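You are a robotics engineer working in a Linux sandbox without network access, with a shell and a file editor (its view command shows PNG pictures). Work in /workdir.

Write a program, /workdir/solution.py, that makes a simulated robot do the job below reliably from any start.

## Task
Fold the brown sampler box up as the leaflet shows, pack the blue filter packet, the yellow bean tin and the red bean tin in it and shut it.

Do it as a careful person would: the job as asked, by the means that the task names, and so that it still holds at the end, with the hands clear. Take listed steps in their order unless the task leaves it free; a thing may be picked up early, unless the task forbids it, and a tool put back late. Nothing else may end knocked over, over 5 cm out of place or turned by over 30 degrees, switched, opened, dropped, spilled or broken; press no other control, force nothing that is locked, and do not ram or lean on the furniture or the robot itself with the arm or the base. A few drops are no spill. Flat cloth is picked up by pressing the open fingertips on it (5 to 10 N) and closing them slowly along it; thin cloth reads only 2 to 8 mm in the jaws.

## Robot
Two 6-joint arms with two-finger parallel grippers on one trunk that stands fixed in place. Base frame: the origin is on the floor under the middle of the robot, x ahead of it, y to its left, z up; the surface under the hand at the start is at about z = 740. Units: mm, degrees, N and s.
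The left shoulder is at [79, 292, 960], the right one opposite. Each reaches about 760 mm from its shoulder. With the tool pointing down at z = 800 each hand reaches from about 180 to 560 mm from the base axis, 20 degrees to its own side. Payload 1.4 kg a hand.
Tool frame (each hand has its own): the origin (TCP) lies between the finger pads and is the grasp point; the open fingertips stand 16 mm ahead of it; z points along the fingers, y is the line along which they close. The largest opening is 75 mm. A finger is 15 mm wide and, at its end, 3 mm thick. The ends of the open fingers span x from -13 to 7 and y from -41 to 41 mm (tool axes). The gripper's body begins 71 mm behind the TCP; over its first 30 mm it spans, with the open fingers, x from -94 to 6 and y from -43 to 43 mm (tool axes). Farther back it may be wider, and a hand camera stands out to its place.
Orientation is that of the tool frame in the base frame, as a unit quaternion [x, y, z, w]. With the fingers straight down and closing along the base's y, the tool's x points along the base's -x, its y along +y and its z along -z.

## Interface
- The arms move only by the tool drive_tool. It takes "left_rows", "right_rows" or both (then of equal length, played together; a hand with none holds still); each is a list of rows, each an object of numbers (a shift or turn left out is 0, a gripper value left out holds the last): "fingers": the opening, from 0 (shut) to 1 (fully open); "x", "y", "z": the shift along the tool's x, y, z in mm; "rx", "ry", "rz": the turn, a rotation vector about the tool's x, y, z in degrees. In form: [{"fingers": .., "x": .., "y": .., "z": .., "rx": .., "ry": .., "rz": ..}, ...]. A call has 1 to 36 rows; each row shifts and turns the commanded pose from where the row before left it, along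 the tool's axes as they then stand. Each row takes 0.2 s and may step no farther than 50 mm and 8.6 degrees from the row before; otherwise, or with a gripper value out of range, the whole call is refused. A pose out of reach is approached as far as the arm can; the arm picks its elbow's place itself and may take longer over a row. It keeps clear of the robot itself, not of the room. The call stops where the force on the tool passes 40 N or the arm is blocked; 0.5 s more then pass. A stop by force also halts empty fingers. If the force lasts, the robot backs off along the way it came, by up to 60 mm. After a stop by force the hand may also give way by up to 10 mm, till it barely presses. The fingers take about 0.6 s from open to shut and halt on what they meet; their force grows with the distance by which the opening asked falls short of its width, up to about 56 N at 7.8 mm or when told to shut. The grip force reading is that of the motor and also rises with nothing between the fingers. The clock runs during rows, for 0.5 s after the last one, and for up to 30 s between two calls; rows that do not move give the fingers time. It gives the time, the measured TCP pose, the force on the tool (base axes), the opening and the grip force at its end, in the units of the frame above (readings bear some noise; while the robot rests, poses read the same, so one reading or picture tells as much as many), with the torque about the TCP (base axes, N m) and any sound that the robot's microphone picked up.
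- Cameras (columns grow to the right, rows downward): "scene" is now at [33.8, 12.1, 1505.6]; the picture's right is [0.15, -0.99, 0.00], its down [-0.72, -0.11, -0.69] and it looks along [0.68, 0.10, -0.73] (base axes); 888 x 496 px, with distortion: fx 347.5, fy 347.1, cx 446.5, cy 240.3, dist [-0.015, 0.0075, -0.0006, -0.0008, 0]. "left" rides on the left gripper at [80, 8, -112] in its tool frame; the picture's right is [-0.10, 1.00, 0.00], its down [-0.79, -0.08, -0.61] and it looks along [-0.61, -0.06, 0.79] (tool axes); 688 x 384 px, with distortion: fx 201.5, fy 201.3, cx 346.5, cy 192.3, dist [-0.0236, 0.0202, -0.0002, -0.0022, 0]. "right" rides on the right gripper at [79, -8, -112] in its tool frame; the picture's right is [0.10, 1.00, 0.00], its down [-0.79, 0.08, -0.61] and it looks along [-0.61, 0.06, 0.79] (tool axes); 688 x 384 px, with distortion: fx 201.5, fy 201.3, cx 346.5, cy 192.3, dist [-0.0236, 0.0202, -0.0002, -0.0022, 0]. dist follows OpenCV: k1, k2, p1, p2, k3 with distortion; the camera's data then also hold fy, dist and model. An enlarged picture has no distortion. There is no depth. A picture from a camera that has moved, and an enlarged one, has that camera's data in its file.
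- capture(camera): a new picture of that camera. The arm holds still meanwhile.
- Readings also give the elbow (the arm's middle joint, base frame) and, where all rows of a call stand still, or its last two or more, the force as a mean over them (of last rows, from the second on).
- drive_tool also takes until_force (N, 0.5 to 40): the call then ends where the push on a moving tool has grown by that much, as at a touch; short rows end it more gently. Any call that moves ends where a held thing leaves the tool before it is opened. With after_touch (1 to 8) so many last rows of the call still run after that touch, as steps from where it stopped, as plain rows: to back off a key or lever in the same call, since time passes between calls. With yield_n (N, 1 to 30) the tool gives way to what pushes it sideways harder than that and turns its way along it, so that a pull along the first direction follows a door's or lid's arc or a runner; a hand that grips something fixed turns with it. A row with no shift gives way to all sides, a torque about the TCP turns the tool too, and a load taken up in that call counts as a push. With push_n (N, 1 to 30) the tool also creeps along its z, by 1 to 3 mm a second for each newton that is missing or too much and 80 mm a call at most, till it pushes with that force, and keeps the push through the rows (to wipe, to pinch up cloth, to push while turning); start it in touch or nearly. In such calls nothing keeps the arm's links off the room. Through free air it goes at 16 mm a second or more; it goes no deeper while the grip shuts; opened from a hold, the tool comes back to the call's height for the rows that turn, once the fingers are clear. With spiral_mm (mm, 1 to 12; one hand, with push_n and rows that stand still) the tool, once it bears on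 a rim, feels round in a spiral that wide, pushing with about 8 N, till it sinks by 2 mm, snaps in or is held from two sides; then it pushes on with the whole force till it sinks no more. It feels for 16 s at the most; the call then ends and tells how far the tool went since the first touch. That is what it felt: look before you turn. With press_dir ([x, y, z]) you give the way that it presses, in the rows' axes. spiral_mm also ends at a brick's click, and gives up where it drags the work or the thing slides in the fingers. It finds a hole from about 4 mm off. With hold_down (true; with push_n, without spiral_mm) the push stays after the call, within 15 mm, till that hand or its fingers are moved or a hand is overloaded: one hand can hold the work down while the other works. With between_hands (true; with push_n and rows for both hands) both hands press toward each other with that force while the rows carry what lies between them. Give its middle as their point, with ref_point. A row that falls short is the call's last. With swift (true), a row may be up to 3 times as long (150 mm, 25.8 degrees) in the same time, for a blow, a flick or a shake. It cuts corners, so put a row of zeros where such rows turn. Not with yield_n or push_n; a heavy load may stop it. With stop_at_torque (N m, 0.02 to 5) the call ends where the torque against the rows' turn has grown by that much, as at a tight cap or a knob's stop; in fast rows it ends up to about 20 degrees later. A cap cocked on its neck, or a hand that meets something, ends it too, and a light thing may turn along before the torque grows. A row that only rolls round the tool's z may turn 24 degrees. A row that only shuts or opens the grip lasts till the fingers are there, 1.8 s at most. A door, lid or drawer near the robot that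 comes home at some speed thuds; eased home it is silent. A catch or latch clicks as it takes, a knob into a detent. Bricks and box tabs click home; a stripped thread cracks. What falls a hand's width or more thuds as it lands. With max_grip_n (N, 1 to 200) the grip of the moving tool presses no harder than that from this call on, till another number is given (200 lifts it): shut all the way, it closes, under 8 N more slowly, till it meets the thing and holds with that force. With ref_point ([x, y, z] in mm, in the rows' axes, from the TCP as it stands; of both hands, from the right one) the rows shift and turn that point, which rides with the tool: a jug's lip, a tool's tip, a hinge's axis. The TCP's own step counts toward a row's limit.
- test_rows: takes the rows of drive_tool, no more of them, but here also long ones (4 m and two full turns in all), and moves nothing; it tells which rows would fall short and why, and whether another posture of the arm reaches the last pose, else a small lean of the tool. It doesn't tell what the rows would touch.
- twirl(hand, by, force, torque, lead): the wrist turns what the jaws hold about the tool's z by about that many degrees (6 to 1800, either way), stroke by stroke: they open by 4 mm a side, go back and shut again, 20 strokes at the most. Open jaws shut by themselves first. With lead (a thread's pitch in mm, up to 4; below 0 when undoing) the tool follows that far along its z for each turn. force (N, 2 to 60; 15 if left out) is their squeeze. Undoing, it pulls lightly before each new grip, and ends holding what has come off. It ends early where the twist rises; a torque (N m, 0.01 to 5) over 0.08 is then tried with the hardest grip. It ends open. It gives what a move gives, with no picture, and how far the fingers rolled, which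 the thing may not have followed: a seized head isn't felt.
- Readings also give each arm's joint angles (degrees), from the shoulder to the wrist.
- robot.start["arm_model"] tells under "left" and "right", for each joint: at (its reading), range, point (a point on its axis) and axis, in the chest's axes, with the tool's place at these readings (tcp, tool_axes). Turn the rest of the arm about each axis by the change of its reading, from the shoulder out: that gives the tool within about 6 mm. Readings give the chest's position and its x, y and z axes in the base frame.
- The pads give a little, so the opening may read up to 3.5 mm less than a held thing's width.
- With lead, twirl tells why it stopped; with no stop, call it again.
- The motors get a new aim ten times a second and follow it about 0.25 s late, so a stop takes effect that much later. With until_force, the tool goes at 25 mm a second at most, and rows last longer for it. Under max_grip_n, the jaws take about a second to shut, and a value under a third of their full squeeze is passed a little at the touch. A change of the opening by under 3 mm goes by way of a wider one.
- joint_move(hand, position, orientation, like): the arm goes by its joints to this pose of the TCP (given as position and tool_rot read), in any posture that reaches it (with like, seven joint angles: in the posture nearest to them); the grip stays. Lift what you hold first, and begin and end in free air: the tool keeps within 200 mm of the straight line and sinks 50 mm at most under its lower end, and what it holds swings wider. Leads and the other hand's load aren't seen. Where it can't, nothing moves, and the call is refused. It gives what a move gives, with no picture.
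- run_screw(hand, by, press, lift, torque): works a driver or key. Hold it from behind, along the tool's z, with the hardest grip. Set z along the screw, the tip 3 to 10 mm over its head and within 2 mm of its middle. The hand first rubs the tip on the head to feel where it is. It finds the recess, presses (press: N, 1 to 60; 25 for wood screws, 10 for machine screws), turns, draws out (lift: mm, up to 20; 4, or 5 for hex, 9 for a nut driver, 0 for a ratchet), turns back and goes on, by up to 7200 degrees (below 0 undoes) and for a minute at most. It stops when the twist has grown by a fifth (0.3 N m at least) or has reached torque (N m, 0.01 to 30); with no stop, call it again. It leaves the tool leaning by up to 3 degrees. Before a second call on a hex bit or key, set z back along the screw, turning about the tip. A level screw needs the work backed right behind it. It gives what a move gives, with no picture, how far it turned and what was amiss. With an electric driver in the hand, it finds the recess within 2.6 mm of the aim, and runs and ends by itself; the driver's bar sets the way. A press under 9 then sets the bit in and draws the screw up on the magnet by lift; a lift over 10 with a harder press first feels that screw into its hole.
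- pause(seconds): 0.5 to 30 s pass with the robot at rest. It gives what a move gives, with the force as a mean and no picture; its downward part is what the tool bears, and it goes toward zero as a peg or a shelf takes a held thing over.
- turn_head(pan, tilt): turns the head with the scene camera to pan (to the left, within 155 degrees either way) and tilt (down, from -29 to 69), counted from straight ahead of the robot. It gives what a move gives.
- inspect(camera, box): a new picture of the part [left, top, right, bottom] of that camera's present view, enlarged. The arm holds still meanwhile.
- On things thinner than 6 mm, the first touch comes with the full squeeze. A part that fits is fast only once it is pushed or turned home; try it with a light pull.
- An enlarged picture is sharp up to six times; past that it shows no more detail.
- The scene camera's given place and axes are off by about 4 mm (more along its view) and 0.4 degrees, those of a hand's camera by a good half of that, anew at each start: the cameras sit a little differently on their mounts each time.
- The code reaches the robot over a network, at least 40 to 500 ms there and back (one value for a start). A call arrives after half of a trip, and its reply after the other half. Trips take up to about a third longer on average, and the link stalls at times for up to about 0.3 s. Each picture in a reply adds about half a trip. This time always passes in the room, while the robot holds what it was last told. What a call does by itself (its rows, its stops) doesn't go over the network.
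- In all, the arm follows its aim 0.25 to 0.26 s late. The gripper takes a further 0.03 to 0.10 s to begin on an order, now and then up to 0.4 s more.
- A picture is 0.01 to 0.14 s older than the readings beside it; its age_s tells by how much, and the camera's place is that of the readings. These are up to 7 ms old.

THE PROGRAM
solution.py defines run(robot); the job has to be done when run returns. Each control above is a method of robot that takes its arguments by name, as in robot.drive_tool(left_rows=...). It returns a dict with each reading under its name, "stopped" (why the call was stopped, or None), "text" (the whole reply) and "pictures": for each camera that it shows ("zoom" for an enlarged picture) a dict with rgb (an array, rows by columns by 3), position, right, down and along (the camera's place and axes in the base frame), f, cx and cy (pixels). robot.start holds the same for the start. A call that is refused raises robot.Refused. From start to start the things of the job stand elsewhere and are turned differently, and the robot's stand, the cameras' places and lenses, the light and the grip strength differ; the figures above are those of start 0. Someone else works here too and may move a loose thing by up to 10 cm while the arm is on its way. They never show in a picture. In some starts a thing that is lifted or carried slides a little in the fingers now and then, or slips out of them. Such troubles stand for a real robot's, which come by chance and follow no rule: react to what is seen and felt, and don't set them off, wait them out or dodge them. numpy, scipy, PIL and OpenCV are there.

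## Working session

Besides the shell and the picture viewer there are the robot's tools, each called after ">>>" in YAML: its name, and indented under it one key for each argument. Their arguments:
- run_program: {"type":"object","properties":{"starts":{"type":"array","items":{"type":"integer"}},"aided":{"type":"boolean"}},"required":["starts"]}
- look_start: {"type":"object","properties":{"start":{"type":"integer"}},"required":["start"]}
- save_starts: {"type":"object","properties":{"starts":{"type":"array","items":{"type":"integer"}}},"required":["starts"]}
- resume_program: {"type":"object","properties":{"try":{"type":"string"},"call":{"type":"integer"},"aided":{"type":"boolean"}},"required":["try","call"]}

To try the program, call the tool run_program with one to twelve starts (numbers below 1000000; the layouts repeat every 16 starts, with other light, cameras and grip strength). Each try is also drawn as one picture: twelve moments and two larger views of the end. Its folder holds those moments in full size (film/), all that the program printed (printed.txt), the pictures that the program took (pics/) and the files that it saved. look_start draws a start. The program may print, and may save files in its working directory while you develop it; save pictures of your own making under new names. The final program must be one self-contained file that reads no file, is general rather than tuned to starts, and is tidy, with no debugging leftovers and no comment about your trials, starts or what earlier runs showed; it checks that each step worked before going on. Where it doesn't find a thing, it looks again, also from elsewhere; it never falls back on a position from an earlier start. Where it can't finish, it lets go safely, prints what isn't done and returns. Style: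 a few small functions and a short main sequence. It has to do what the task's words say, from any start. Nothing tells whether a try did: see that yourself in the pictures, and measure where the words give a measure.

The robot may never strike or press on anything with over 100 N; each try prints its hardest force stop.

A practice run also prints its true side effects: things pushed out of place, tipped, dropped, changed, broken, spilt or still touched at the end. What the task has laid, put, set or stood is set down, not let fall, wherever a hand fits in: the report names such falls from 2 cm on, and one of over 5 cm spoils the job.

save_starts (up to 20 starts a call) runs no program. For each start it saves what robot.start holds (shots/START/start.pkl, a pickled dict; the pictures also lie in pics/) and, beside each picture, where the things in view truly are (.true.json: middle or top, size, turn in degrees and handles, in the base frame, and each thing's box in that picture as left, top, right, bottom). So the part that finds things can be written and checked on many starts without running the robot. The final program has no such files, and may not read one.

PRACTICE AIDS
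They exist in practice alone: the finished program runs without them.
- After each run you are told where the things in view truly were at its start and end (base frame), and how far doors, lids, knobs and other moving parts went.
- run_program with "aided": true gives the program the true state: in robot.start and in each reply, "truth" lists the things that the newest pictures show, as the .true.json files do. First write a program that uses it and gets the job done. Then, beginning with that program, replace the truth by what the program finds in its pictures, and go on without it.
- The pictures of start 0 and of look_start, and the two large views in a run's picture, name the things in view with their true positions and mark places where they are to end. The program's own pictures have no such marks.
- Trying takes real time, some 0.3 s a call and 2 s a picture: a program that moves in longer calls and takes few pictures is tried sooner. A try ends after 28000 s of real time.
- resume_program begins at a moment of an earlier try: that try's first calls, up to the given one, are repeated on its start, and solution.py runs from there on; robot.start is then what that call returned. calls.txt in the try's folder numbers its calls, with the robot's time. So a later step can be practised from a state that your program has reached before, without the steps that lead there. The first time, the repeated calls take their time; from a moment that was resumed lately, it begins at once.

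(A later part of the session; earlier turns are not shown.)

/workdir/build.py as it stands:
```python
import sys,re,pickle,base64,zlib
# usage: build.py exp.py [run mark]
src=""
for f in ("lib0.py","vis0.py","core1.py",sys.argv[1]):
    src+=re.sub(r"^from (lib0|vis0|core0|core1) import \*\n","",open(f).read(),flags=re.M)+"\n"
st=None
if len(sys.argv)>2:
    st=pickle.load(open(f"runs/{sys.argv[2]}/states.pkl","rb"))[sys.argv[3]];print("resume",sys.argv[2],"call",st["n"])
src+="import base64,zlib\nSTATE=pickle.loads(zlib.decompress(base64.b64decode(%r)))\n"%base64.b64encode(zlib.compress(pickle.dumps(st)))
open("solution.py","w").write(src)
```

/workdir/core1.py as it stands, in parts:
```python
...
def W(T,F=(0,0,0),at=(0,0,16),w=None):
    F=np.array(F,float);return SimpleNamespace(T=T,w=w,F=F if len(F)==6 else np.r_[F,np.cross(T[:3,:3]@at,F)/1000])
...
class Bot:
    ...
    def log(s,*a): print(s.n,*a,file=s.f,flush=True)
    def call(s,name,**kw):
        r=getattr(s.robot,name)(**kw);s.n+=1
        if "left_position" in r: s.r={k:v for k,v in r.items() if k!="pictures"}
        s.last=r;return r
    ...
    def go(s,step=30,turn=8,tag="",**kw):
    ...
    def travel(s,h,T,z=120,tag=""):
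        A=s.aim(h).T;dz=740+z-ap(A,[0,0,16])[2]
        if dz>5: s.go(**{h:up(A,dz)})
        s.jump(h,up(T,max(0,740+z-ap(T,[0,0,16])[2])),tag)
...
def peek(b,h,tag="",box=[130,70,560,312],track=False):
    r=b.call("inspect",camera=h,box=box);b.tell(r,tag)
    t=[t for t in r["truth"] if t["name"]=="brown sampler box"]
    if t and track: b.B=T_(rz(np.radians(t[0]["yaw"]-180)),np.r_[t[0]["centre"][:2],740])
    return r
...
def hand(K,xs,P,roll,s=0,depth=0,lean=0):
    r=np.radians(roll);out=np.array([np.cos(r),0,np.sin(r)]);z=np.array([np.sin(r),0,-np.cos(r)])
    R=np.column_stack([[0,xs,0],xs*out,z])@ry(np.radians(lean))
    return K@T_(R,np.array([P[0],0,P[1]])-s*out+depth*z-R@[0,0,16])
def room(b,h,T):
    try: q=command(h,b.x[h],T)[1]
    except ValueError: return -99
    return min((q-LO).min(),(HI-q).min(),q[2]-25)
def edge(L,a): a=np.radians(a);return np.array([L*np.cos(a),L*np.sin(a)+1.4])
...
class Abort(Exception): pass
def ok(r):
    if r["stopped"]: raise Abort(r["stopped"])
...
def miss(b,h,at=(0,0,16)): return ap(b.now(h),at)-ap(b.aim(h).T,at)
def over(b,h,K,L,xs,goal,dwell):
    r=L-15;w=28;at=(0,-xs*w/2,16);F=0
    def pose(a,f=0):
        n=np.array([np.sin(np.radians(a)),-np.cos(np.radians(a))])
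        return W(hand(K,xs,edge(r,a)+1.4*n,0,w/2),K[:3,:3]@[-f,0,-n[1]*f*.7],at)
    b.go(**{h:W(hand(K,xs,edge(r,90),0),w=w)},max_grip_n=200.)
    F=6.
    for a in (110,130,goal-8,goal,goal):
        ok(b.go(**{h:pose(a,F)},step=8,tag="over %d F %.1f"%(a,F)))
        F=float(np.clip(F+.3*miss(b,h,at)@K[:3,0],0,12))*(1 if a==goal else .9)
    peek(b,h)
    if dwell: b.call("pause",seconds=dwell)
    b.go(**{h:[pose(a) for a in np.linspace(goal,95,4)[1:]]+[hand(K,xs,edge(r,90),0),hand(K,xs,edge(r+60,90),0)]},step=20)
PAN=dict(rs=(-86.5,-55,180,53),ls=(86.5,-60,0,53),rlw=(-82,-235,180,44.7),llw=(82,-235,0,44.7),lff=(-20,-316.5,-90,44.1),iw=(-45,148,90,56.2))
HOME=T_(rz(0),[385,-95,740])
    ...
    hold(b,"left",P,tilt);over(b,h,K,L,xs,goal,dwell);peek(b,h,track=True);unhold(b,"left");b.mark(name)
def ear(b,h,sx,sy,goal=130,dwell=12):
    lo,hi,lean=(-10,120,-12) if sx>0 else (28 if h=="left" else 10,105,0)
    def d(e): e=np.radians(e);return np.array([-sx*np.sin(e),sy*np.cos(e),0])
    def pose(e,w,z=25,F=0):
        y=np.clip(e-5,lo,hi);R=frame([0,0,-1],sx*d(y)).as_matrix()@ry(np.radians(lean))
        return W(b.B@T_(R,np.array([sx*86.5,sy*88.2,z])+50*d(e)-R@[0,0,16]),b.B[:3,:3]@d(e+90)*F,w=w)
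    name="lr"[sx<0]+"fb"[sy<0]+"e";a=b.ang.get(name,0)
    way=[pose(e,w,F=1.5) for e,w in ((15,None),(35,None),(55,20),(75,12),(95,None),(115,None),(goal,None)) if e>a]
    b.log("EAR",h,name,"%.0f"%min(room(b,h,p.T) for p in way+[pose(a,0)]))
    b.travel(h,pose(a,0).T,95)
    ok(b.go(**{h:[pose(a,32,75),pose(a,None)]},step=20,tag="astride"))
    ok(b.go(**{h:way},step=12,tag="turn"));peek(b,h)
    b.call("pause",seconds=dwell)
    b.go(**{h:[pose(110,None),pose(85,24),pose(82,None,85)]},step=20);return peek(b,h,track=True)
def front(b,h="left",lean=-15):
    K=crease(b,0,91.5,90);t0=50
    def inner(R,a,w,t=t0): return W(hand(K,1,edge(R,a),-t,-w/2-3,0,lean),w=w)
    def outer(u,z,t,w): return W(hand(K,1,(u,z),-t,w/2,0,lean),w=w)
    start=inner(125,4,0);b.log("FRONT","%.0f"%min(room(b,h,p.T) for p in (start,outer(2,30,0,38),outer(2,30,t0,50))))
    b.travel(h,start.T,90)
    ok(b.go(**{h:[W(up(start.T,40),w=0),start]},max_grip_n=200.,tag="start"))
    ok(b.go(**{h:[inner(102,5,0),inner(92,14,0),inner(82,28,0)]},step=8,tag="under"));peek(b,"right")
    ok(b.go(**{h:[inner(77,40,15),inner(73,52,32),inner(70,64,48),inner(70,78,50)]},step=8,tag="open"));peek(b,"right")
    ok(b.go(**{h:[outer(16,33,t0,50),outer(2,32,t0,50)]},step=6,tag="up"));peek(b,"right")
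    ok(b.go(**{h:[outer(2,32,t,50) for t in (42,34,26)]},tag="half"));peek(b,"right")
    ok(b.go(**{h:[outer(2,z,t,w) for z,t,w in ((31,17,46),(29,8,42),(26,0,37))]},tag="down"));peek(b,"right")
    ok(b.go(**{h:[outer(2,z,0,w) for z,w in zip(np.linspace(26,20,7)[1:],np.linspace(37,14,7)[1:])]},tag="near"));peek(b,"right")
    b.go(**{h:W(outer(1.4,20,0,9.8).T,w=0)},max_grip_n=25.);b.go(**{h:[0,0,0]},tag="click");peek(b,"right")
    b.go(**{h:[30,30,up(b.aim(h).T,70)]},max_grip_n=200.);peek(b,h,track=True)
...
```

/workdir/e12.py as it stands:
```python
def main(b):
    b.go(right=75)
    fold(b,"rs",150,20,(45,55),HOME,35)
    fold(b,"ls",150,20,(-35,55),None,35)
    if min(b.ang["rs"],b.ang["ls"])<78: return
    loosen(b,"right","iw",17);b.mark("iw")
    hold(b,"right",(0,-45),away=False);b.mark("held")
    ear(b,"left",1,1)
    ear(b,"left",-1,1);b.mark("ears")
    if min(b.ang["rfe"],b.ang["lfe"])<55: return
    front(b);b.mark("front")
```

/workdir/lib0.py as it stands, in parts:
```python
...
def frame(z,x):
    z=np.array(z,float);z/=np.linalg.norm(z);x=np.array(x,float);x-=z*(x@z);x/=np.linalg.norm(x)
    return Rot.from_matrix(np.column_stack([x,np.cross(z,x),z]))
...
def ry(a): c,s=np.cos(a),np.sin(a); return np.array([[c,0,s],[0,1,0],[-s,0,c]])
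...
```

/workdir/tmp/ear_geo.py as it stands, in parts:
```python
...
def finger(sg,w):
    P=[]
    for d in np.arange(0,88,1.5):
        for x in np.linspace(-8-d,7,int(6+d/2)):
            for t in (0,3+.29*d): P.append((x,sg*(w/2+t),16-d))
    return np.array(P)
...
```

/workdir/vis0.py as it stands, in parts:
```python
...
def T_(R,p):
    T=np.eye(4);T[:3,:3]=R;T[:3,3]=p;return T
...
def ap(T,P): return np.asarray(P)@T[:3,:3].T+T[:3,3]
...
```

View /workdir/tmp/a.png

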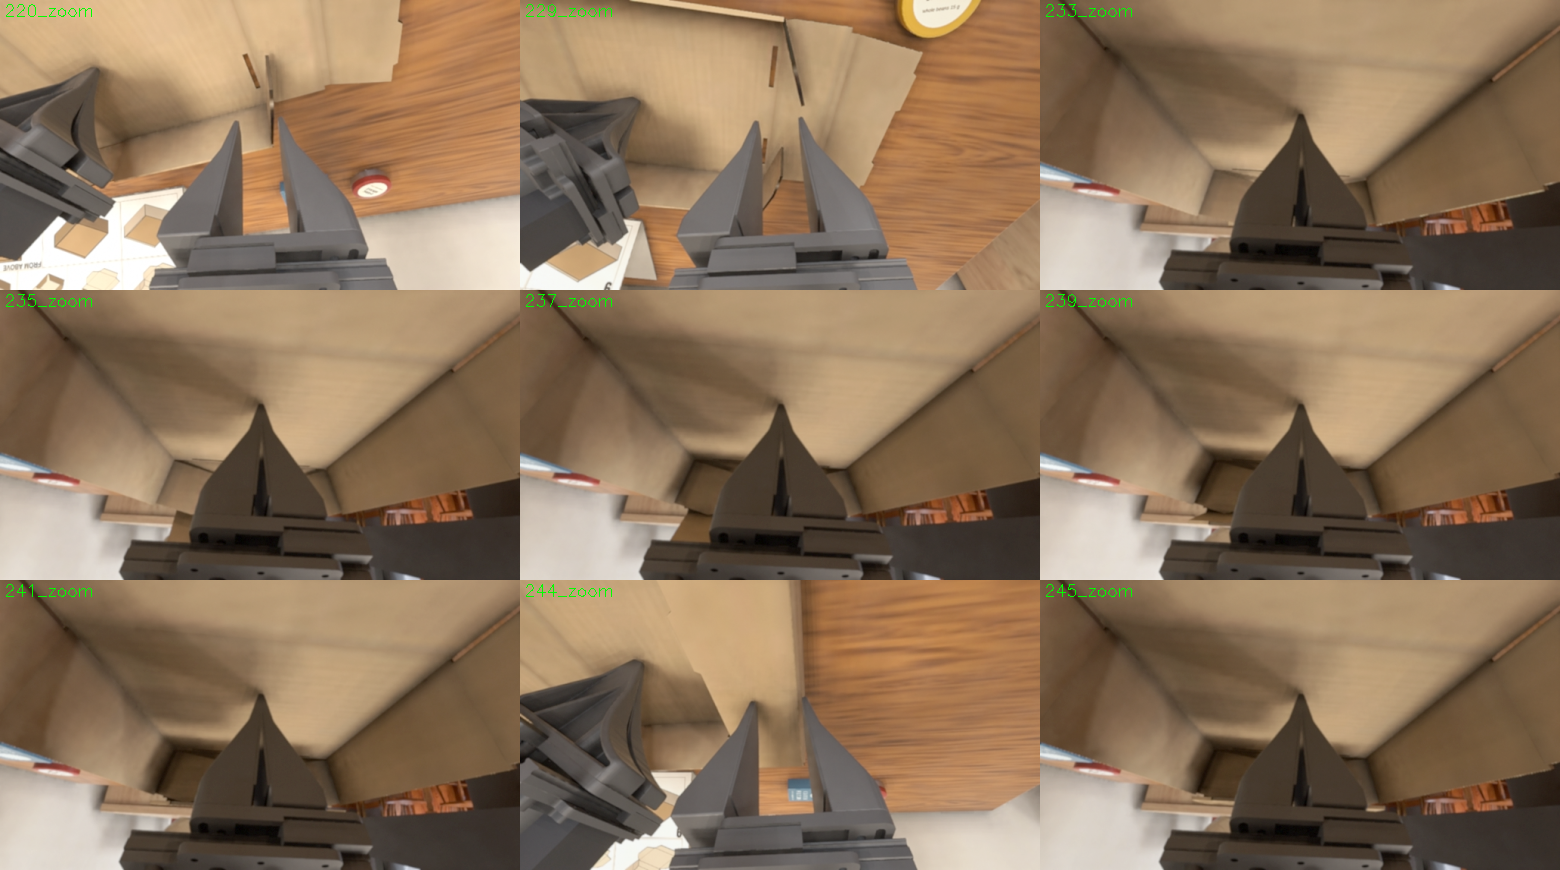

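```bash
cd /workdir; sed -n 47,56p runs/037_start6/calls.txt | cut -c1-150; echo; sed -n 47,56p runs/038_start6/calls.txt | cut -c1-150; echo;  sed -n 138,142p runs/037_start6/calls.txt | cut -c1-150;  sed -n 138,142p runs/038_start6/calls.txt | cut -c1-150; ls runs/040_start6; cat tmp/ear_geo.py
```

```text
47 74.0 s capture
48 76.1 s drive_tool
49 77.5 s drive_tool
50 79.3 s joint_move
51 80.7 s drive_tool
52 82.0 s drive_tool
53 83.0 s drive_tool
54 84.6 s drive_tool
55 90.4 s drive_tool
56 92.7 s drive_tool

47 74.0 s capture
48 76.1 s drive_tool
49 77.5 s drive_tool
50 79.3 s joint_move
51 80.5 s drive_tool
52 81.9 s drive_tool
53 82.9 s drive_tool
54 84.5 s drive_tool
55 90.1 s drive_tool
56 92.3 s drive_tool

138 243.1 s drive_tool
139 243.3 s inspect
140 246.5 s drive_tool
138 238.3 s drive_tool
139 238.6 s inspect
140 241.7 s drive_tool
141 242.0 s inspect
calls.txt
film
film.png
log.txt
pics
printed.txt
solution.py
states.pkl
import sys;sys.path.insert(0,'/workdir')
from core1 import *
def finger(sg,w):
    P=[]
    for d in np.arange(0,88,1.5):
        for x in np.linspace(-8-d,7,int(6+d/2)):
            for t in (0,3+.29*d): P.append((x,sg*(w/2+t),16-d))
    return np.array(P)
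BODY=np.array([(x,y,z) for x in(-94,6) for y in(-43,43) for z in(-71,-101)]+[(x,y,z) for x in(72,98) for y in(-20,20) for z in(-110,-135)])
def mg(h,T):
    q=ik(h,T[:3,3],T[:3,:3])
    if q is None: return -99,None
    return min((q-LO).min(),(HI-q).min(),q[2]-25),q.round()
def earpose(sx,sy,e,lo,hi,w,rho=50,z=24,lean=0):
    def d(e): e=np.radians(e);return np.array([-sx*np.sin(e),sy*np.cos(e),0])
    y=np.clip(e-12,lo,hi);P=np.array([sx*86.5,sy*88.2,z])+rho*d(e)
    R=frame([0,0,-1],sx*d(y)).as_matrix()@ry(np.radians(lean))
    return T_(R,P-R@[0,0,16]),d(y+90)
if __name__=="__main__":
  for h,sx,sy,lo,hi,lean in(("left",-1,1,28,100,0),("left",1,1,-10,115,-10),("right",-1,-1,10,100,0),("right",1,-1,-10,115,-10)):
    print(h,sx,sy)
    for e in(-10,15,40,65,90,110,125,140):
        w=30 if e<50 else 20;T,n=earpose(sx,sy,e,lo,hi,w,lean=lean);sg=-np.sign(T[:3,1]@n);out=[]
        for s in(sg,-sg):
            P=ap(T,finger(s,w));u=-(P[:,0]*sx-86.5);v=P[:,1]*sy-88.2;r=np.hypot(u,v);a=np.degrees(np.arctan2(u,v))
            k=(r<59)&(P[:,2]<np.minimum(52.6,52.6-(r-39)*.49))
            i=np.argmax(a[k]+np.degrees(1.4/r[k])) if s==sg else np.argmin(a[k]) if k.any() else None
            out.append(None if i is None else np.r_[a[k][i]+s*sg*np.degrees(1.4/r[k][i]),r[k][i],P[k][i,2]].round())
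            wall=(v<0)&(P[:,2]<55)
            out.append(round(u[wall].min()-1.4) if wall.any() else None)
        print(e,out,"Ymin %.0f"%(ap(T,BODY)[:,1]*sy).min(),[round(mg(h,T_(np.eye(3),[x,y,740])@T)[0]) for x,y in((340,-115),(405,-115),(340,-60),(405,-60))])
```

```bash
cd /workdir; grep " over " runs/040_start6/log.txt | cut -c1-120; cat > tmp/ear2.py <<'EOF'
from ear_geo import *
def d(sx,sy,e): e=np.radians(e);return np.array([-sx*np.sin(e),sy*np.cos(e),0])
def test(sx,e,y,w,rho,z,lean):
    sy=1;P0=np.array([sx*86.5,sy*88.2,z])+rho*d(sx,sy,e)
    R=frame([0,0,-1],sx*d(sx,sy,y)).as_matrix()@ry(np.radians(lean));T=T_(R,P0-R@[0,0,16]);n=d(sx,sy,y+90)
    sg=-np.sign(T[:3,1]@n);out=[]
    for s in(sg,-sg):
        P=ap(T,finger(s,w));u=-(P[:,0]*sx-86.5);v=P[:,1]*sy-88.2;r=np.hypot(u,v);a=np.degrees(np.arctan2(u,v))%360
        k=(r<59)&(P[:,2]<np.minimum(52.6,52.6-(r-39)*.49))
        if k.any():
            i=np.argmax(a[k]+np.degrees(1.4/r[k])) if s==sg else np.argmin(a[k]-np.degrees(1.4/r[k]))
            out.append(np.r_[a[k][i]+s*sg*np.degrees(1.4/r[k][i]),r[k][i],P[k][i,2]].round())
        else: out.append(None)
        wall=(v<0)&(P[:,2]<55)
    print(sx,"e",e,"y",y,"w",w,"rho",rho,"z",z,"outer",out[0],"inner",out[1],"wall clr",round(u[wall].min()-1.4),"tip",P0[:2])
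for e,w,rho,z in((130,12,50,25),(150,12,50,25),(150,12,56,25),(155,12,56,25),(155,12,56,32),(155,8,60,30),(160,12,54,32)): test(1,e,120,w,rho,z,-12)
for e,w,rho,z in((130,12,50,25),(150,12,50,25),(155,12,50,25),(155,16,52,25),(155,12,54,25),(160,16,52,32)): test(-1,e,105,w,rho,z,0)
for e,w,rho,z in((150,12,50,25),(155,12,52,25)): test(-1,e,120,w,rho,z,0)
EOF
cd tmp; python3 ear2.py
```

```text
85 over 110 F 6.0 r tip [-59.  -56.9  36.1] e [ 1.9 -1.9 -1.5] 0.9 F [-7 -4  0] w 28.2 g 1.7 
86 over 130 F 4.9 r tip [-49.4 -56.4  32. ] e [-0.2 -1.4  0.6] 0.4 F [-6 -2  2] w 28.2 g 1.7 
87 over 142 F 4.5 r tip [-43.4 -56.1  27.4] e [ 0.1 -1.1  1.5] 0.5 F [-7 -2  6] w 28.6 g 1.6 
88 over 150 F 4.0 r tip [-41.  -55.8  25.9] e [-0.7 -0.8  4.3] 0.6 F [-6  0 10] w 28.6 g 1.8 
89 over 150 F 4.2 r tip [-40.5 -55.9  25.4] e [-0.2 -0.9  3.8] 0.7 F [-6 -1  9] w 28.6 g 1.6 
131 over 110 F 6.0 r tip [ 51.7 -59.9  35.2] e [-9.1  0.1 -2.4] 2.2 F [3 1 0] w 28.5 g 1.6 
132 over 130 F 2.9 r tip [ 49.5 -59.5  32. ] e [0.3 0.5 0.6] 0.6 F [4 1 3] w 28.1 g 1.1 
133 over 142 F 2.7 r tip [ 44.6 -59.1  27.2] e [1.2 0.9 1.3] 0.5 F [5 0 2] w 28.1 g 1.1 
134 over 150 F 2.8 r tip [ 46.8 -57.8  24.2] e [6.5 2.2 2.6] 1.4 F [6 0 3] w 28.2 g 2.3 
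135 over 150 F 4.7 r tip [ 45.8 -57.4  23.8] e [5.5 2.6 2.2] 1.4 F [6 2 4] w 28.6 g 2.3 
1 e 130 y 120 w 12 rho 50 z 25 outer [129.  25.  52.] inner [133.  59.  28.] wall clr 7 tip [48.2 56.1]
1 e 150 y 120 w 12 rho 50 z 25 outer [168.  27.  52.] inner [150.  59.  24.] wall clr -6 tip [61.5 44.9]
1 e 150 y 120 w 12 rho 56 z 25 outer [164.  33.  52.] inner [154.  59.  30.] wall clr -3 tip [58.5 39.7]
1 e 155 y 120 w 12 rho 56 z 25 outer [172.  34.  52.] inner [159.  59.  36.] wall clr -7 tip [62.8 37.4]
1 e 155 y 120 w 12 rho 56 z 32 outer [167.  37.  51.] inner [159.  59.  35.] wall clr -2 tip [62.8 37.4]
1 e 155 y 120 w 8 rho 60 z 30 outer [169.  42.  51.] inner [159.  59.  37.] wall clr -2 tip [61.1 33.8]
1 e 160 y 120 w 12 rho 54 z 32 outer [175.  36.  51.] inner [163.  59.  32.] wall clr -8 tip [68.  37.5]
-1 e 130 y 105 w 12 rho 50 z 25 outer [128.  41.  25.] inner [131.  59.  32.] wall clr 26 tip [-48.2  56.1]
-1 e 150 y 105 w 12 rho 50 z 25 outer [153.  41.  25.] inner [148.  59.  34.] wall clr 12 tip [-61.5  44.9]
-1 e 155 y 105 w 12 rho 50 z 25 outer [159.  41.  25.] inner [153.  59.  34.] wall clr 9 tip [-65.4  42.9]
-1 e 155 y 105 w 16 rho 52 z 25 outer [157.  41.  25.] inner [158.  59.  34.] wall clr 9 tip [-64.5  41.1]
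-1 e 155 y 105 w 12 rho 54 z 25 outer [159.  45.  25.] inner [157.  59.  37.] wall clr 10 tip [-63.7  39.3]
-1 e 160 y 105 w 16 rho 52 z 32 outer [164.  41.  32.] inner [163.  59.  34.] wall clr 5 tip [-68.7  39.3]
-1 e 150 y 120 w 12 rho 50 z 25 outer [150.  41.  25.] inner [151.  59.  34.] wall clr 9 tip [-61.5  44.9]
-1 e 155 y 120 w 12 rho 52 z 25 outer [156.  43.  25.] inner [156.  59.  32.] wall clr 6 tip [-64.5  41.1]
```

```bash
cd /workdir/tmp; sed -i '/^for e,w/d' ear2.py; cat >> ear2.py <<'EOF'
for e,y,w,rho,z in((140,120,18,56,30),(143,120,20,60,32),(145,120,18,62,32),(145,120,16,60,35),(145,130,14,56,30),(147,130,14,58,32),(147,135,12,56,30)): test(1,e,y,w,rho,z,-12)
for e,y,w,rho,z in((150,105,16,52,25),(152,110,15,52,25)): test(-1,e,y,w,rho,z,0)
EOF
python3 ear2.py
```

```text
1 e 140 y 120 w 18 rho 56 z 30 outer [140.  34.  51.] inner [147.  59.  41.] wall clr 6 tip [50.5 45.3]
1 e 143 y 120 w 20 rho 60 z 32 outer [143.  38.  51.] inner [153.  59.  43.] wall clr 8 tip [50.4 40.3]
1 e 145 y 120 w 18 rho 62 z 32 outer [147.  41.  51.] inner [155.  59.  35.] wall clr 8 tip [50.9 37.4]
1 e 145 y 120 w 16 rho 60 z 35 outer [147.  41.  51.] inner [153.  59.  38.] wall clr 9 tip [52.1 39.1]
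1 e 145 y 130 w 14 rho 56 z 30 outer [145.  34.  51.] inner [150.  59.  31.] wall clr 3 tip [54.4 42.3]
1 e 147 y 130 w 14 rho 58 z 32 outer [148.  37.  51.] inner [153.  59.  42.] wall clr 5 tip [54.9 39.6]
1 e 147 y 135 w 12 rho 56 z 30 outer [147.  35.  51.] inner [151.  58.  30.] wall clr 3 tip [56.  41.2]
-1 e 150 y 105 w 16 rho 52 z 25 outer [151.  41.  25.] inner [153.  59.  32.] wall clr 13 tip [-60.5  43.2]
-1 e 152 y 110 w 15 rho 52 z 25 outer [153.  42.  25.] inner [155.  59.  25.] wall clr 10 tip [-62.1  42.3]
```

```bash
cd /workdir; python3 - <<'EOF'
s=open("core1.py").read()
a=s.index("def over(b,h");e=s.index("PAN=dict")
s=s[:a]+'''def over(b,h,K,L,xs,goal,dwell,most=20):
    r=L-15;w=28;at=(0,-xs*w/2,16)
    def pose(a,F=(0,0)):
        n=np.array([np.sin(np.radians(a)),-np.cos(np.radians(a))])
        return W(hand(K,xs,edge(r,a)+1.4*n,0,w/2),K[:3,:3]@[-F[0],0,-F[1]],at)
    b.go(**{h:W(hand(K,xs,edge(r,90),0),w=w)},max_grip_n=200.)
    ok(b.go(**{h:[pose(110,(5,1)),pose(130,(4.5,3)),pose(goal,(5.5,6))]},step=8,tag="over"))
    F=np.array([5.5,6.])
    for i in range(3):
        e=(miss(b,h,at)@K[:3,:3])[[0,2]]
        F=np.clip(F+e*[.45,1.2],0,[10,most]);ok(b.go(**{h:pose(goal,F)},tag="over F %s"%F));peek(b,h)
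    if dwell: b.call("pause",seconds=dwell)
    b.go(**{h:[pose(a) for a in np.linspace(goal,95,4)[1:]]+[hand(K,xs,edge(r,90),0),hand(K,xs,edge(r+60,90),0)]},step=20)
'''+s[e:]
a=s.index("def ear(b,h");e=s.index("def front(b")
s=s[:a]+'''def ear(b,h,sx,sy,dwell=12):
    lo,hi,lean=(-10,120,-12) if sx>0 else (28 if h=="left" else 10,105,0)
    def d(e): e=np.radians(e);return np.array([-sx*np.sin(e),sy*np.cos(e),0])
    def pose(e,w,z=25,F=0,rho=50):
        y=np.clip(e-5,lo,hi);R=frame([0,0,-1],sx*d(y)).as_matrix()@ry(np.radians(lean))
        return W(b.B@T_(R,np.array([sx*86.5,sy*88.2,z])+rho*d(e)-R@[0,0,16]),b.B[:3,:3]@d(e+90)*F,w=w)
    name="lr"[sx<0]+"fb"[sy<0]+"e";a=b.ang.get(name,0)
    way=[pose(e,w,F=1.5) for e,w in ((15,None),(35,None),(55,20),(75,12),(95,None),(115,None)) if e>a]
    way+=[pose(132,17,28,2.5,55),pose(148,None,32,3,62)] if sx>0 else [pose(132,16,25,2.5,51),pose(151,None,25,3,52)]
    b.log("EAR",h,name,"%.0f"%min(room(b,h,p.T) for p in way+[pose(a,0)]))
    b.travel(h,pose(a,0).T,95)
    ok(b.go(**{h:[pose(a,32,75),pose(a,None)]},step=20,tag="astride"))
    ok(b.go(**{h:way},step=12,tag="turn"));peek(b,h)
    b.call("pause",seconds=dwell)
    b.go(**{h:[pose(130,None,28,0,54),pose(110,None),pose(92,26),pose(90,None,85)]},step=20);return peek(b,h,track=True)
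'''+s[e:]
open("core1.py","w").write(s)
EOF
sed -i 's/hold(b,"right",(0,-45),away=False)/hold(b,"right",(0,-50),38,away=False)/' e12.py; sed -i 's/,150,20,/,150,15,/' e12.py; python3 build.py e12.py 006_start6 cal
```

```text
resume 006_start6 call 48
```

>>> resume_program:
  try: "006_start6"
  call: 48
  aided: true

```text
start 6: the program ran to its end; ended at 389 s after 162 calls; force stops 1, the hardest at 44 N; side effects: sampler is still touched; sampler roll is still touched; sampler inner is still touched; picture: runs/041_start6/film.png
truly, at the start (base frame, mm): brown sampler box middle [429.0, -128.0, 741.0], turned 177.0 degrees; blue filter packet middle [647.0, -15.0, 749.0], turned -3.0 degrees; brown sampler box inside top [429.0, -130.0, 743.0], turned 177.0 degrees; yellow bean tin middle [262.0, 92.0, 750.0], turned 103.0 degrees; red bean tin middle [657.0, 79.0, 750.0], turned -140.0 degrees; brown sampler box right side middle [316.0, -122.0, 741.0], turned to 0.0 degrees (shut 90.0, open 0.0); brown sampler box right back ear middle [310.0, -239.0, 741.0], turned to 0.0 degrees (shut 90.0, open 0.0); brown sampler box back wall middle [423.0, -246.0, 741.0], turned to -0.0 degrees (shut 90.0, open 0.0); brown sampler box right front ear middle [323.0, -5.0, 741.0], turned to -0.0 degrees (shut 90.0, open 0.0); brown sampler box front wall middle [436.0, -10.0, 741.0], turned to -0.0 degrees (shut 90.0, open 0.0); brown sampler box left side middle [542.0, -135.0, 741.0], turned to 0.0 degrees (shut 90.0, open 0.0); brown sampler box left back ear middle [535.0, -252.0, 741.0], turned to 0.0 degrees (shut 90.0, open 0.0); brown sampler box right lid wing middle [313.0, -357.0, 741.0], turned to 0.0 degrees (shut 90.0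, open 0.0); brown sampler box inner wall middle [439.0, 49.0, 741.0], turned to -0.0 degrees (shut 90.0, open 0.0); brown sampler box wall top middle [438.0, 20.0, 741.0], turned to -0.0 degrees (shut 90.0, open 0.0); brown sampler box lid middle [416.0, -359.0, 741.0], turned to 0.0 degrees (shut 90.0, open 0.0)
truly, at the end (base frame, mm): brown sampler box middle [383.0, -101.0, 741.0], turned 179.0 degrees; blue filter packet middle [647.0, -15.0, 749.0], turned -3.0 degrees; brown sampler box inside top [383.0, -102.0, 743.0], turned 179.0 degrees; yellow bean tin middle [262.0, 92.0, 750.0], turned 103.0 degrees; red bean tin middle [657.0, 79.0, 750.0], turned -140.0 degrees; brown sampler box inner wall middle [384.0, -45.0, 800.0], turned to 34.0 degrees (shut 90.0, open 0.0); brown sampler box wall top middle [384.0, -16.0, 796.0], turned to 47.9 degrees (shut 90.0, open 0.0); brown sampler box front wall middle [384.0, -11.0, 768.0], turned to 94.7 degrees (shut 90.0, open 0.0); brown sampler box back wall middle [381.0, -219.0, 742.0], turned to 0.1 degrees (shut 90.0, open 0.0); brown sampler box right front ear middle [317.0, -28.0, 772.0], turned to 123.6 degrees (shut 90.0, open 0.0); brown sampler box left front ear middle [451.0, -30.0, 772.0], turned to 123.1 degrees (shut 90.0, open 0.0); brown sampler box right side middle [291.0, -99.0, 768.0], turned to 79.5 degrees (shut 90.0, open 0.0); brown sampler box left side middle [474.0, -102.0, 768.0], turned to 79.6 degrees (shut 90.0, open 0.0); brown sampler box right back ear middle [280.0, -215.0, 766.0], turned to -19.6 degrees (shut 90.0, open 0.0); brown sampler box left back ear middle [481.0, -219.0, 766.0], turned to -17.8 degrees (shut 90.0, open 0.0); brown sampler box lid middle [379.0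, -332.0, 742.0], turned to -0.1 degrees (shut 90.0, open 0.0)
truly, parts that move: brown sampler box right side turns from 90 (shut) to 0 (open) degrees: 0 at the start, 0 to 149.5 on the way, 79.5 at the end; brown sampler box right back ear turns from 90 (shut) to 0 (open) degrees: 0 at the start, -39.5 to 0.1 on the way, -19.6 at the end; brown sampler box back wall turns from 90 (shut) to 0 (open) degrees: -0 at the start, -0.3 to 0.3 on the way, 0.1 at the end; brown sampler box right front ear turns from 90 (shut) to 0 (open) degrees: -0 at the start, -39.5 to 146.5 on the way, 123.6 at the end; brown sampler box front wall turns from 90 (shut) to 0 (open) degrees: -0 at the start, -0.2 to 95.7 on the way, 94.7 at the end; brown sampler box left side turns from 90 (shut) to 0 (open) degrees: 0 at the start, 0 to 148.7 on the way, 79.6 at the end; brown sampler box left back ear turns from 90 (shut) to 0 (open) degrees: 0 at the start, -36.2 to 0.2 on the way, -17.8 at the end; brown sampler box right lid wing turns from 90 (shut) to 0 (open) degrees: 0 at the start, 0 to 0.1 on the way, 0.1 at the end
```

```bash
cd /workdir; ./lg HOLD | grep -v -e grip -e raise -e " clamp"
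```

```text
76 HOLD left 58
84 hold l tip [40.8 49.9  1.4] e [-4.2  0.6 -1.2] 1.3 F [-2  1 26] w 0.0 g 40.1 
86 over r tip [-39.3 -56.4  26. ] e [ 1.  -1.4  4.4] 0.7 F [-5 -1 13] w 28.5 g 1.9 
87 over F [ 5.  11.4] r tip [-37.7 -55.4  24.2] e [ 2.6 -0.4  2.6] 0.8 F [-4 -1 16] w 28.4 g 1.3 
88    SEE  ls=1.3 rbe=-21.1 rfe=-21.2 rs=144.5 | [-0.  1.  1.] 0 0
89 over F [ 3.9 14.7] r tip [-36.5 -54.7  23.1] e [3.8 0.3 1.5] 0.8 F [-1  0 16] w 28.1 g 0.4 
90    SEE  ls=1.3 rbe=-27.9 rfe=-27.9 rs=146.9 | [-0.  1.  1.] 0 0
91 over F [ 2.1 16.6] r tip [-36.3 -54.1  22.7] e [4.  0.9 1.1] 0.5 F [ 2  1 17] w 27.7 g 0.0 
92    SEE  ls=1.3 rbe=-30.2 rfe=-30.2 rs=147.6 | [-0.  1.  1.] 0 0
95    SEE  ls=1.2 rbe=-19.8 rfe=-19.8 rs=89.2 | [-0.  1.  1.] 0 0
97 MARK rs t 167 real 174
97 TRY pinch ls
108    SEE  ls=16.7 rbe=-19.8 rfe=-19.8 rs=89.1 | [ 2. -1.  1.] 0 0
108 TRY pinch ls
120    SEE  ls=30.3 rbe=-19.8 rfe=-19.8 rs=88.7 | [-4.  -0.1  1. ] 0 0
126    SEE  ls=88.2 rbe=-19.8 rfe=-19.8 rs=88.6 | [-6.1  2.9  2. ] 0 0
126 HOLD left 64
132 hold l tip [-38.2  52.6   1.4] e [-3.2  3.3 -2.3] 1.2 F [-1  2 26] w 0.0 g 39.6 
134 over r tip [ 41.6 -60.3  25.8] e [ 1.3 -0.3  4.2] 0.4 F [ 5 -2 11] w 28.5 g 1.8 
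135 over F [ 6.1 11. ] r tip [ 38.1 -60.9  22.6] e [-2.2 -0.9  1. ] 0.6 F [ 4 -1 14] w 28.5 g 2.1 
136    SEE  lbe=-20.5 lfe=-20.6 ls=144.3 rbe=-19.7 rfe=-19.8 rs=88.6 | [ 0. -1.  1.] 0 0
137 over F [ 5.1 12.3] r tip [ 38.8 -60.9  21.9] e [-1.5 -0.9  0.3] 0.5 F [ 1 -1 14] w 28.5 g 1.5 
138    SEE  lbe=-27.9 lfe=-27.9 ls=146.6 rbe=-19.7 rfe=-19.8 rs=88.6 | [ 0. -1.  1.] 0 0
139 over F [ 4.4 12.7] r tip [ 38.6 -61.   21.5] e [-1.7 -1.  -0.1] 0.6 F [ 1 -1 15] w 28.4 g 0.9 
140    SEE  lbe=-28.9 lfe=-29.0 ls=147.3 rbe=-19.7 rfe=-19.8 rs=88.6 | [ 0. -1.  1.] 0 0
143    SEE  lbe=-17.9 lfe=-18.0 ls=88.7 rbe=-19.7 rfe=-19.8 rs=88.6 | [ 0. -1.  1.] 0 0
145 MARK ls t 256 real 339
145 TRY pinch iw
155    SEE  iw=1.3 lbe=-17.9 lfe=-18.0 ls=88.6 rbe=-19.7 rfe=-19.7 rs=88.6 wt=5.0 | [-0.  1.  2.] 0 0
155 TRY pinch iw
165    SEE  iw=6.6 lbe=-17.9 lfe=-17.9 ls=88.5 rbe=-19.7 rfe=-19.7 rs=88.5 wt=6.8 | [ 0.1 -6.   2. ] 0 0
165 TRY pinch iw
174    SEE  iw=11.5 lbe=-17.9 lfe=-17.9 ls=88.4 rbe=-19.7 rfe=-19.7 rs=88.5 wt=7.7 | [ 1.1 -4.   2. ] 0 0
174 MARK iw t 310 real 427
174 HOLD right 45
180 hold r tip [ -2.3 -44.9   3.7] e [-2.3 -0.5 -0.7] 0.6 F [-1 -1 25] w 0.0 g 37.5 
180 MARK held t 319 real 438
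180 EAR left lfe 4
182 astride l tip [101.6 136.3  25.8] e [-0.2  0.5  0.8] 0.2 F [ 3 -1 -1] w 32.2 g 0.0 
183 turn l tip [64.3 29.4 35. ] e [10.6 -6.2  3. ] 3.0 F [-1  1  1] w 17.1 g 0.4 
184    SEE  iw=11.5 lbe=-17.9 lfe=149.6 ls=77.2 rbe=-19.7 rfe=-19.7 rs=88.5 wt=7.7 | [0. 0. 1.] 0 0
187    SEE  iw=11.5 lbe=-17.9 lfe=89.1 ls=77.6 rbe=-19.7 rfe=-19.7 rs=88.4 wt=7.7 | [0. 0. 1.] 0 0
187 EAR left rfe 16
190 astride l tip [-102.9  135.3   26.6] e [0.4 0.  1.6] 0.2 F [0 0 2] w 32.0 g 0.0 
191 turn l tip [-62.6  42.7  27.5] e [-1.3  0.   2.5] 1.2 F [5 1 1] w 16.4 g 0.4 
192    SEE  iw=11.5 lbe=-17.9 lfe=89.1 ls=77.6 rbe=-19.7 rfe=146.2 rs=82.0 wt=7.7 | [0. 0. 1.] 0 0
195    SEE  iw=11.5 lbe=-17.8 lfe=89.1 ls=77.6 rbe=-19.6 rfe=87.4 rs=80.9 wt=7.7 | [0. 0. 1.] 0 0
195 MARK ears t 369 real 532
195 FRONT 44
197 start l tip [ -0.9 218.8   7.2] e [-0.9  0.7 -0.6] 0.4 F [-2  2  2] w 0.2 g 35.9 
198 under l tip [ -0.3 168.6  33.6] e [-0.3  2.8 -4. ] 1.1 F [-1  2 -2] w 0.2 g 35.5 
199    SEE  fw=10.9 iw=24.0 lbe=-17.8 lfe=89.1 ls=77.6 rbe=-19.6 rfe=87.4 rs=80.9 wt=19.0 | [0. 0. 1.] 0 0
200 open l tip [  0.1 122.7  51.9] e [ 0.1 -1.4  3.5] 1.3 F [1 3 3] w 49.8 g 0.7 
201    SEE  fw=61.4 iw=28.2 lbe=-17.8 lfe=89.1 ls=77.6 rbe=-19.6 rfe=87.4 rs=80.9 wt=24.6 | [0. 0. 1.] 0 0
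202 up l tip [-0.4 79.8 51.4] e [-0.4  2.4  0.3] 0.6 F [-3  6  2] w 49.3 g 0.0 
203    SEE  fw=93.8 iw=25.5 lbe=-17.8 lfe=107.4 ls=77.6 rbe=-19.6 rfe=117.6 rs=80.5 wt=24.5 | [0. 0. 1.] 0 0
204 half l tip [-0.6 75.5 48.7] e [-0.6  4.5  5.7] 0.9 F [-4 11 10] w 49.6 g 0.1 
205    SEE  fw=95.7 iw=30.4 lbe=-17.8 lfe=119.5 ls=77.6 rbe=-19.6 rfe=133.5 rs=79.7 wt=44.9 | [0. 0. 1.] 0 0
206 down l tip [-0.5 72.1 56.3] e [-0.5 -2.9 30.3] 2.0 F [-4 10 35] w 36.4 g 0.0 
207    SEE  fw=95.5 iw=38.4 lbe=-17.8 lfe=121.0 ls=78.7 rbe=-19.6 rfe=128.4 rs=78.8 wt=42.3 | [0. 0. 1.] 0 0
208 near! l tip [ 2. 67. 61.] e [0. 0. 0.] 0.0 F [ 0  1 16] w 25.4 g 0.1 stopped in row 4 (left hand): the force on the tool passed i
208 ABORT stopped in row 4 (left hand): the force on the tool passed its limit at 44 N (the readings are from after the stop); the commanded pose is now the measured one
209    SEE  fw=94.8 iw=33.8 lbe=-17.8 lfe=123.0 ls=79.5 rbe=-19.6 rfe=123.6 rs=79.4 wt=47.8 | [0. 0. 1.] 0 0
210    SEE  fw=94.8 iw=34.0 lbe=-17.8 lfe=123.1 ls=79.6 rbe=-19.6 rfe=123.6 rs=79.5 wt=47.8 | [0. 0. 1.] 0 0
```

```bash
cd /workdir; python3 - <<'EOF'
s=open("core1.py").read()
a=s.index('    ok(b.go(**{h:[pose(110,(5,1))');e=s.index('    if dwell: b.call("pause",seconds=dwell)\n    b.go(**{h:[pose(a) for')
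s=s[:a]+'''    ok(b.go(**{h:[pose(110,(5,1)),pose(130,(4.5,3)),pose(goal,(5.5,6)),pose(goal,(5,most))]},step=8,tag="over"))
'''+s[e:]
s=s.replace("dwell,most=20","dwell,most=12")
s=s.replace('a=b.ang.get(name,0)\n    way=[pose(e,w,F=1.5)','a=max(-8,b.ang.get(name,0))\n    way=[pose(e,w,F=1.5)')
s=s.replace("[pose(132,17,28,2.5,55),pose(148,None,32,3,62)]","[pose(131,17,28,1.5,55),pose(144,None,32,1.5,61)]").replace("[pose(132,16,25,2.5,51),pose(151,None,25,3,52)]","[pose(132,16,25,2,51),pose(149,None,25,2.5,52)]")
s=s.replace("pose(a,32,75),pose(a,None)","pose(a,38,75),pose(a,None)")
s=s.replace('''    b.go(**{h:[pose(130,None,28,0,54),pose(110,None),pose(92,26),pose(90,None,85)]},step=20);return peek(b,h,track=True)''',
'''    b.go(**{h:[pose(130,None,28,0,54),pose(110,None,32,0,48),pose(89,None,36,0,45)]},step=20)
    b.go(**{h:0},max_grip_n=8.,tag="grip");b.go(**{h:[pose(89,None,18,0,45)]},step=6,tag="drag");peek(b,h)
    b.go(**{h:[20,20,pose(89,None,85)]},max_grip_n=200.);return peek(b,h,track=True)''')
s=s.replace("outer(16,33,t0,50),outer(2,32,t0,50)","outer(16,33,t0,50),outer(5,32,t0,50)").replace("[outer(2,32,t,50) for t in (42,34,26)]","[outer(4,32,t,50) for t in (42,34,26)]").replace("[outer(2,z,t,w) for z,t,w in ((31","[outer(3,z,t,w) for z,t,w in ((31")
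open("core1.py","w").write(s)
EOF
python3 build.py e12.py 006_start6 cal
```

```text
resume 006_start6 call 48
```

>>> resume_program:
  try: "006_start6"
  call: 48
  aided: true

```text
start 6: the program ran to its end; ended at 397 s after 162 calls; force stops 0; side effects: sampler is still touched; picture: runs/042_start6/film.png
truly, at the start (base frame, mm): brown sampler box middle [429.0, -128.0, 741.0], turned 177.0 degrees; blue filter packet middle [647.0, -15.0, 749.0], turned -3.0 degrees; brown sampler box inside top [429.0, -130.0, 743.0], turned 177.0 degrees; yellow bean tin middle [262.0, 92.0, 750.0], turned 103.0 degrees; red bean tin middle [657.0, 79.0, 750.0], turned -140.0 degrees; brown sampler box right side middle [316.0, -122.0, 741.0], turned to 0.0 degrees (shut 90.0, open 0.0); brown sampler box right back ear middle [310.0, -239.0, 741.0], turned to 0.0 degrees (shut 90.0, open 0.0); brown sampler box back wall middle [423.0, -246.0, 741.0], turned to -0.0 degrees (shut 90.0, open 0.0); brown sampler box right front ear middle [323.0, -5.0, 741.0], turned to -0.0 degrees (shut 90.0, open 0.0); brown sampler box front wall middle [436.0, -10.0, 741.0], turned to -0.0 degrees (shut 90.0, open 0.0); brown sampler box left side middle [542.0, -135.0, 741.0], turned to 0.0 degrees (shut 90.0, open 0.0); brown sampler box left back ear middle [535.0, -252.0, 741.0], turned to 0.0 degrees (shut 90.0, open 0.0); brown sampler box right lid wing middle [313.0, -357.0, 741.0], turned to 0.0 degrees (shut 90.0, open 0.0); brown sampler box inner wall middle [439.0, 49.0, 741.0], turned to -0.0 degrees (shut 90.0, open 0.0); brown sampler box wall top middle [438.0, 20.0, 741.0], turned to -0.0 degrees (shut 90.0, open 0.0); brown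 sampler box lid middle [416.0, -359.0, 741.0], turned to 0.0 degrees (shut 90.0, open 0.0)
truly, at the end (base frame, mm): brown sampler box middle [377.0, -106.0, 741.0], turned 180.0 degrees; blue filter packet middle [647.0, -15.0, 749.0], turned -3.0 degrees; brown sampler box inside top [377.0, -108.0, 743.0], turned 180.0 degrees; yellow bean tin middle [262.0, 92.0, 750.0], turned 103.0 degrees; red bean tin middle [657.0, 79.0, 750.0], turned -140.0 degrees; brown sampler box inner wall middle [378.0, -4.0, 802.0], turned to 65.2 degrees (shut 90.0, open 0.0); brown sampler box back wall middle [377.0, -224.0, 742.0], turned to 0.3 degrees (shut 90.0, open 0.0); brown sampler box wall top middle [378.0, 19.0, 787.0], turned to 35.7 degrees (shut 90.0, open 0.0); brown sampler box front wall middle [378.0, 2.0, 762.0], turned to 51.5 degrees (shut 90.0, open 0.0); brown sampler box right front ear middle [319.0, -16.0, 769.0], turned to 87.1 degrees (shut 90.0, open 0.0); brown sampler box left front ear middle [436.0, -16.0, 769.0], turned to 85.7 degrees (shut 90.0, open 0.0); brown sampler box right side middle [290.0, -106.0, 768.0], turned to 88.0 degrees (shut 90.0, open 0.0); brown sampler box left side middle [465.0, -106.0, 768.0], turned to 88.0 degrees (shut 90.0, open 0.0); brown sampler box right back ear middle [282.0, -222.0, 768.0], turned to -14.1 degrees (shut 90.0, open 0.0); brown sampler box left back ear middle [471.0, -223.0, 768.0], turned to -14.4 degrees (shut 90.0, open 0.0); brown sampler box lid middle [376.0, -337.0, 742.0], turned to -0.3 degrees (shut 90.0, open 0.0)
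truly, parts that move: brown sampler box right side turns from 90 (shut) to 0 (open) degrees: 0 at the start, 0 to 147.4 on the way, 88 at the end; brown sampler box right back ear turns from 90 (shut) to 0 (open) degrees: 0 at the start, -30.2 to 0.1 on the way, -14.1 at the end; brown sampler box back wall turns from 90 (shut) to 0 (open) degrees: -0 at the start, -1.1 to 0.4 on the way, 0.3 at the end; brown sampler box right front ear turns from 90 (shut) to 0 (open) degrees: -0 at the start, -30.3 to 146 on the way, 87.1 at the end; brown sampler box front wall turns from 90 (shut) to 0 (open) degrees: -0 at the start, -0.2 to 90.6 on the way, 51.5 at the end; brown sampler box left side turns from 90 (shut) to 0 (open) degrees: 0 at the start, 0 to 147.5 on the way, 88 at the end; brown sampler box left back ear turns from 90 (shut) to 0 (open) degrees: 0 at the start, -30.9 to 0.1 on the way, -14.4 at the end; brown sampler box right lid wing turns from 90 (shut) to 0 (open) degrees: 0 at the start, 0 to 0.4 on the way, 0.4 at the end
```

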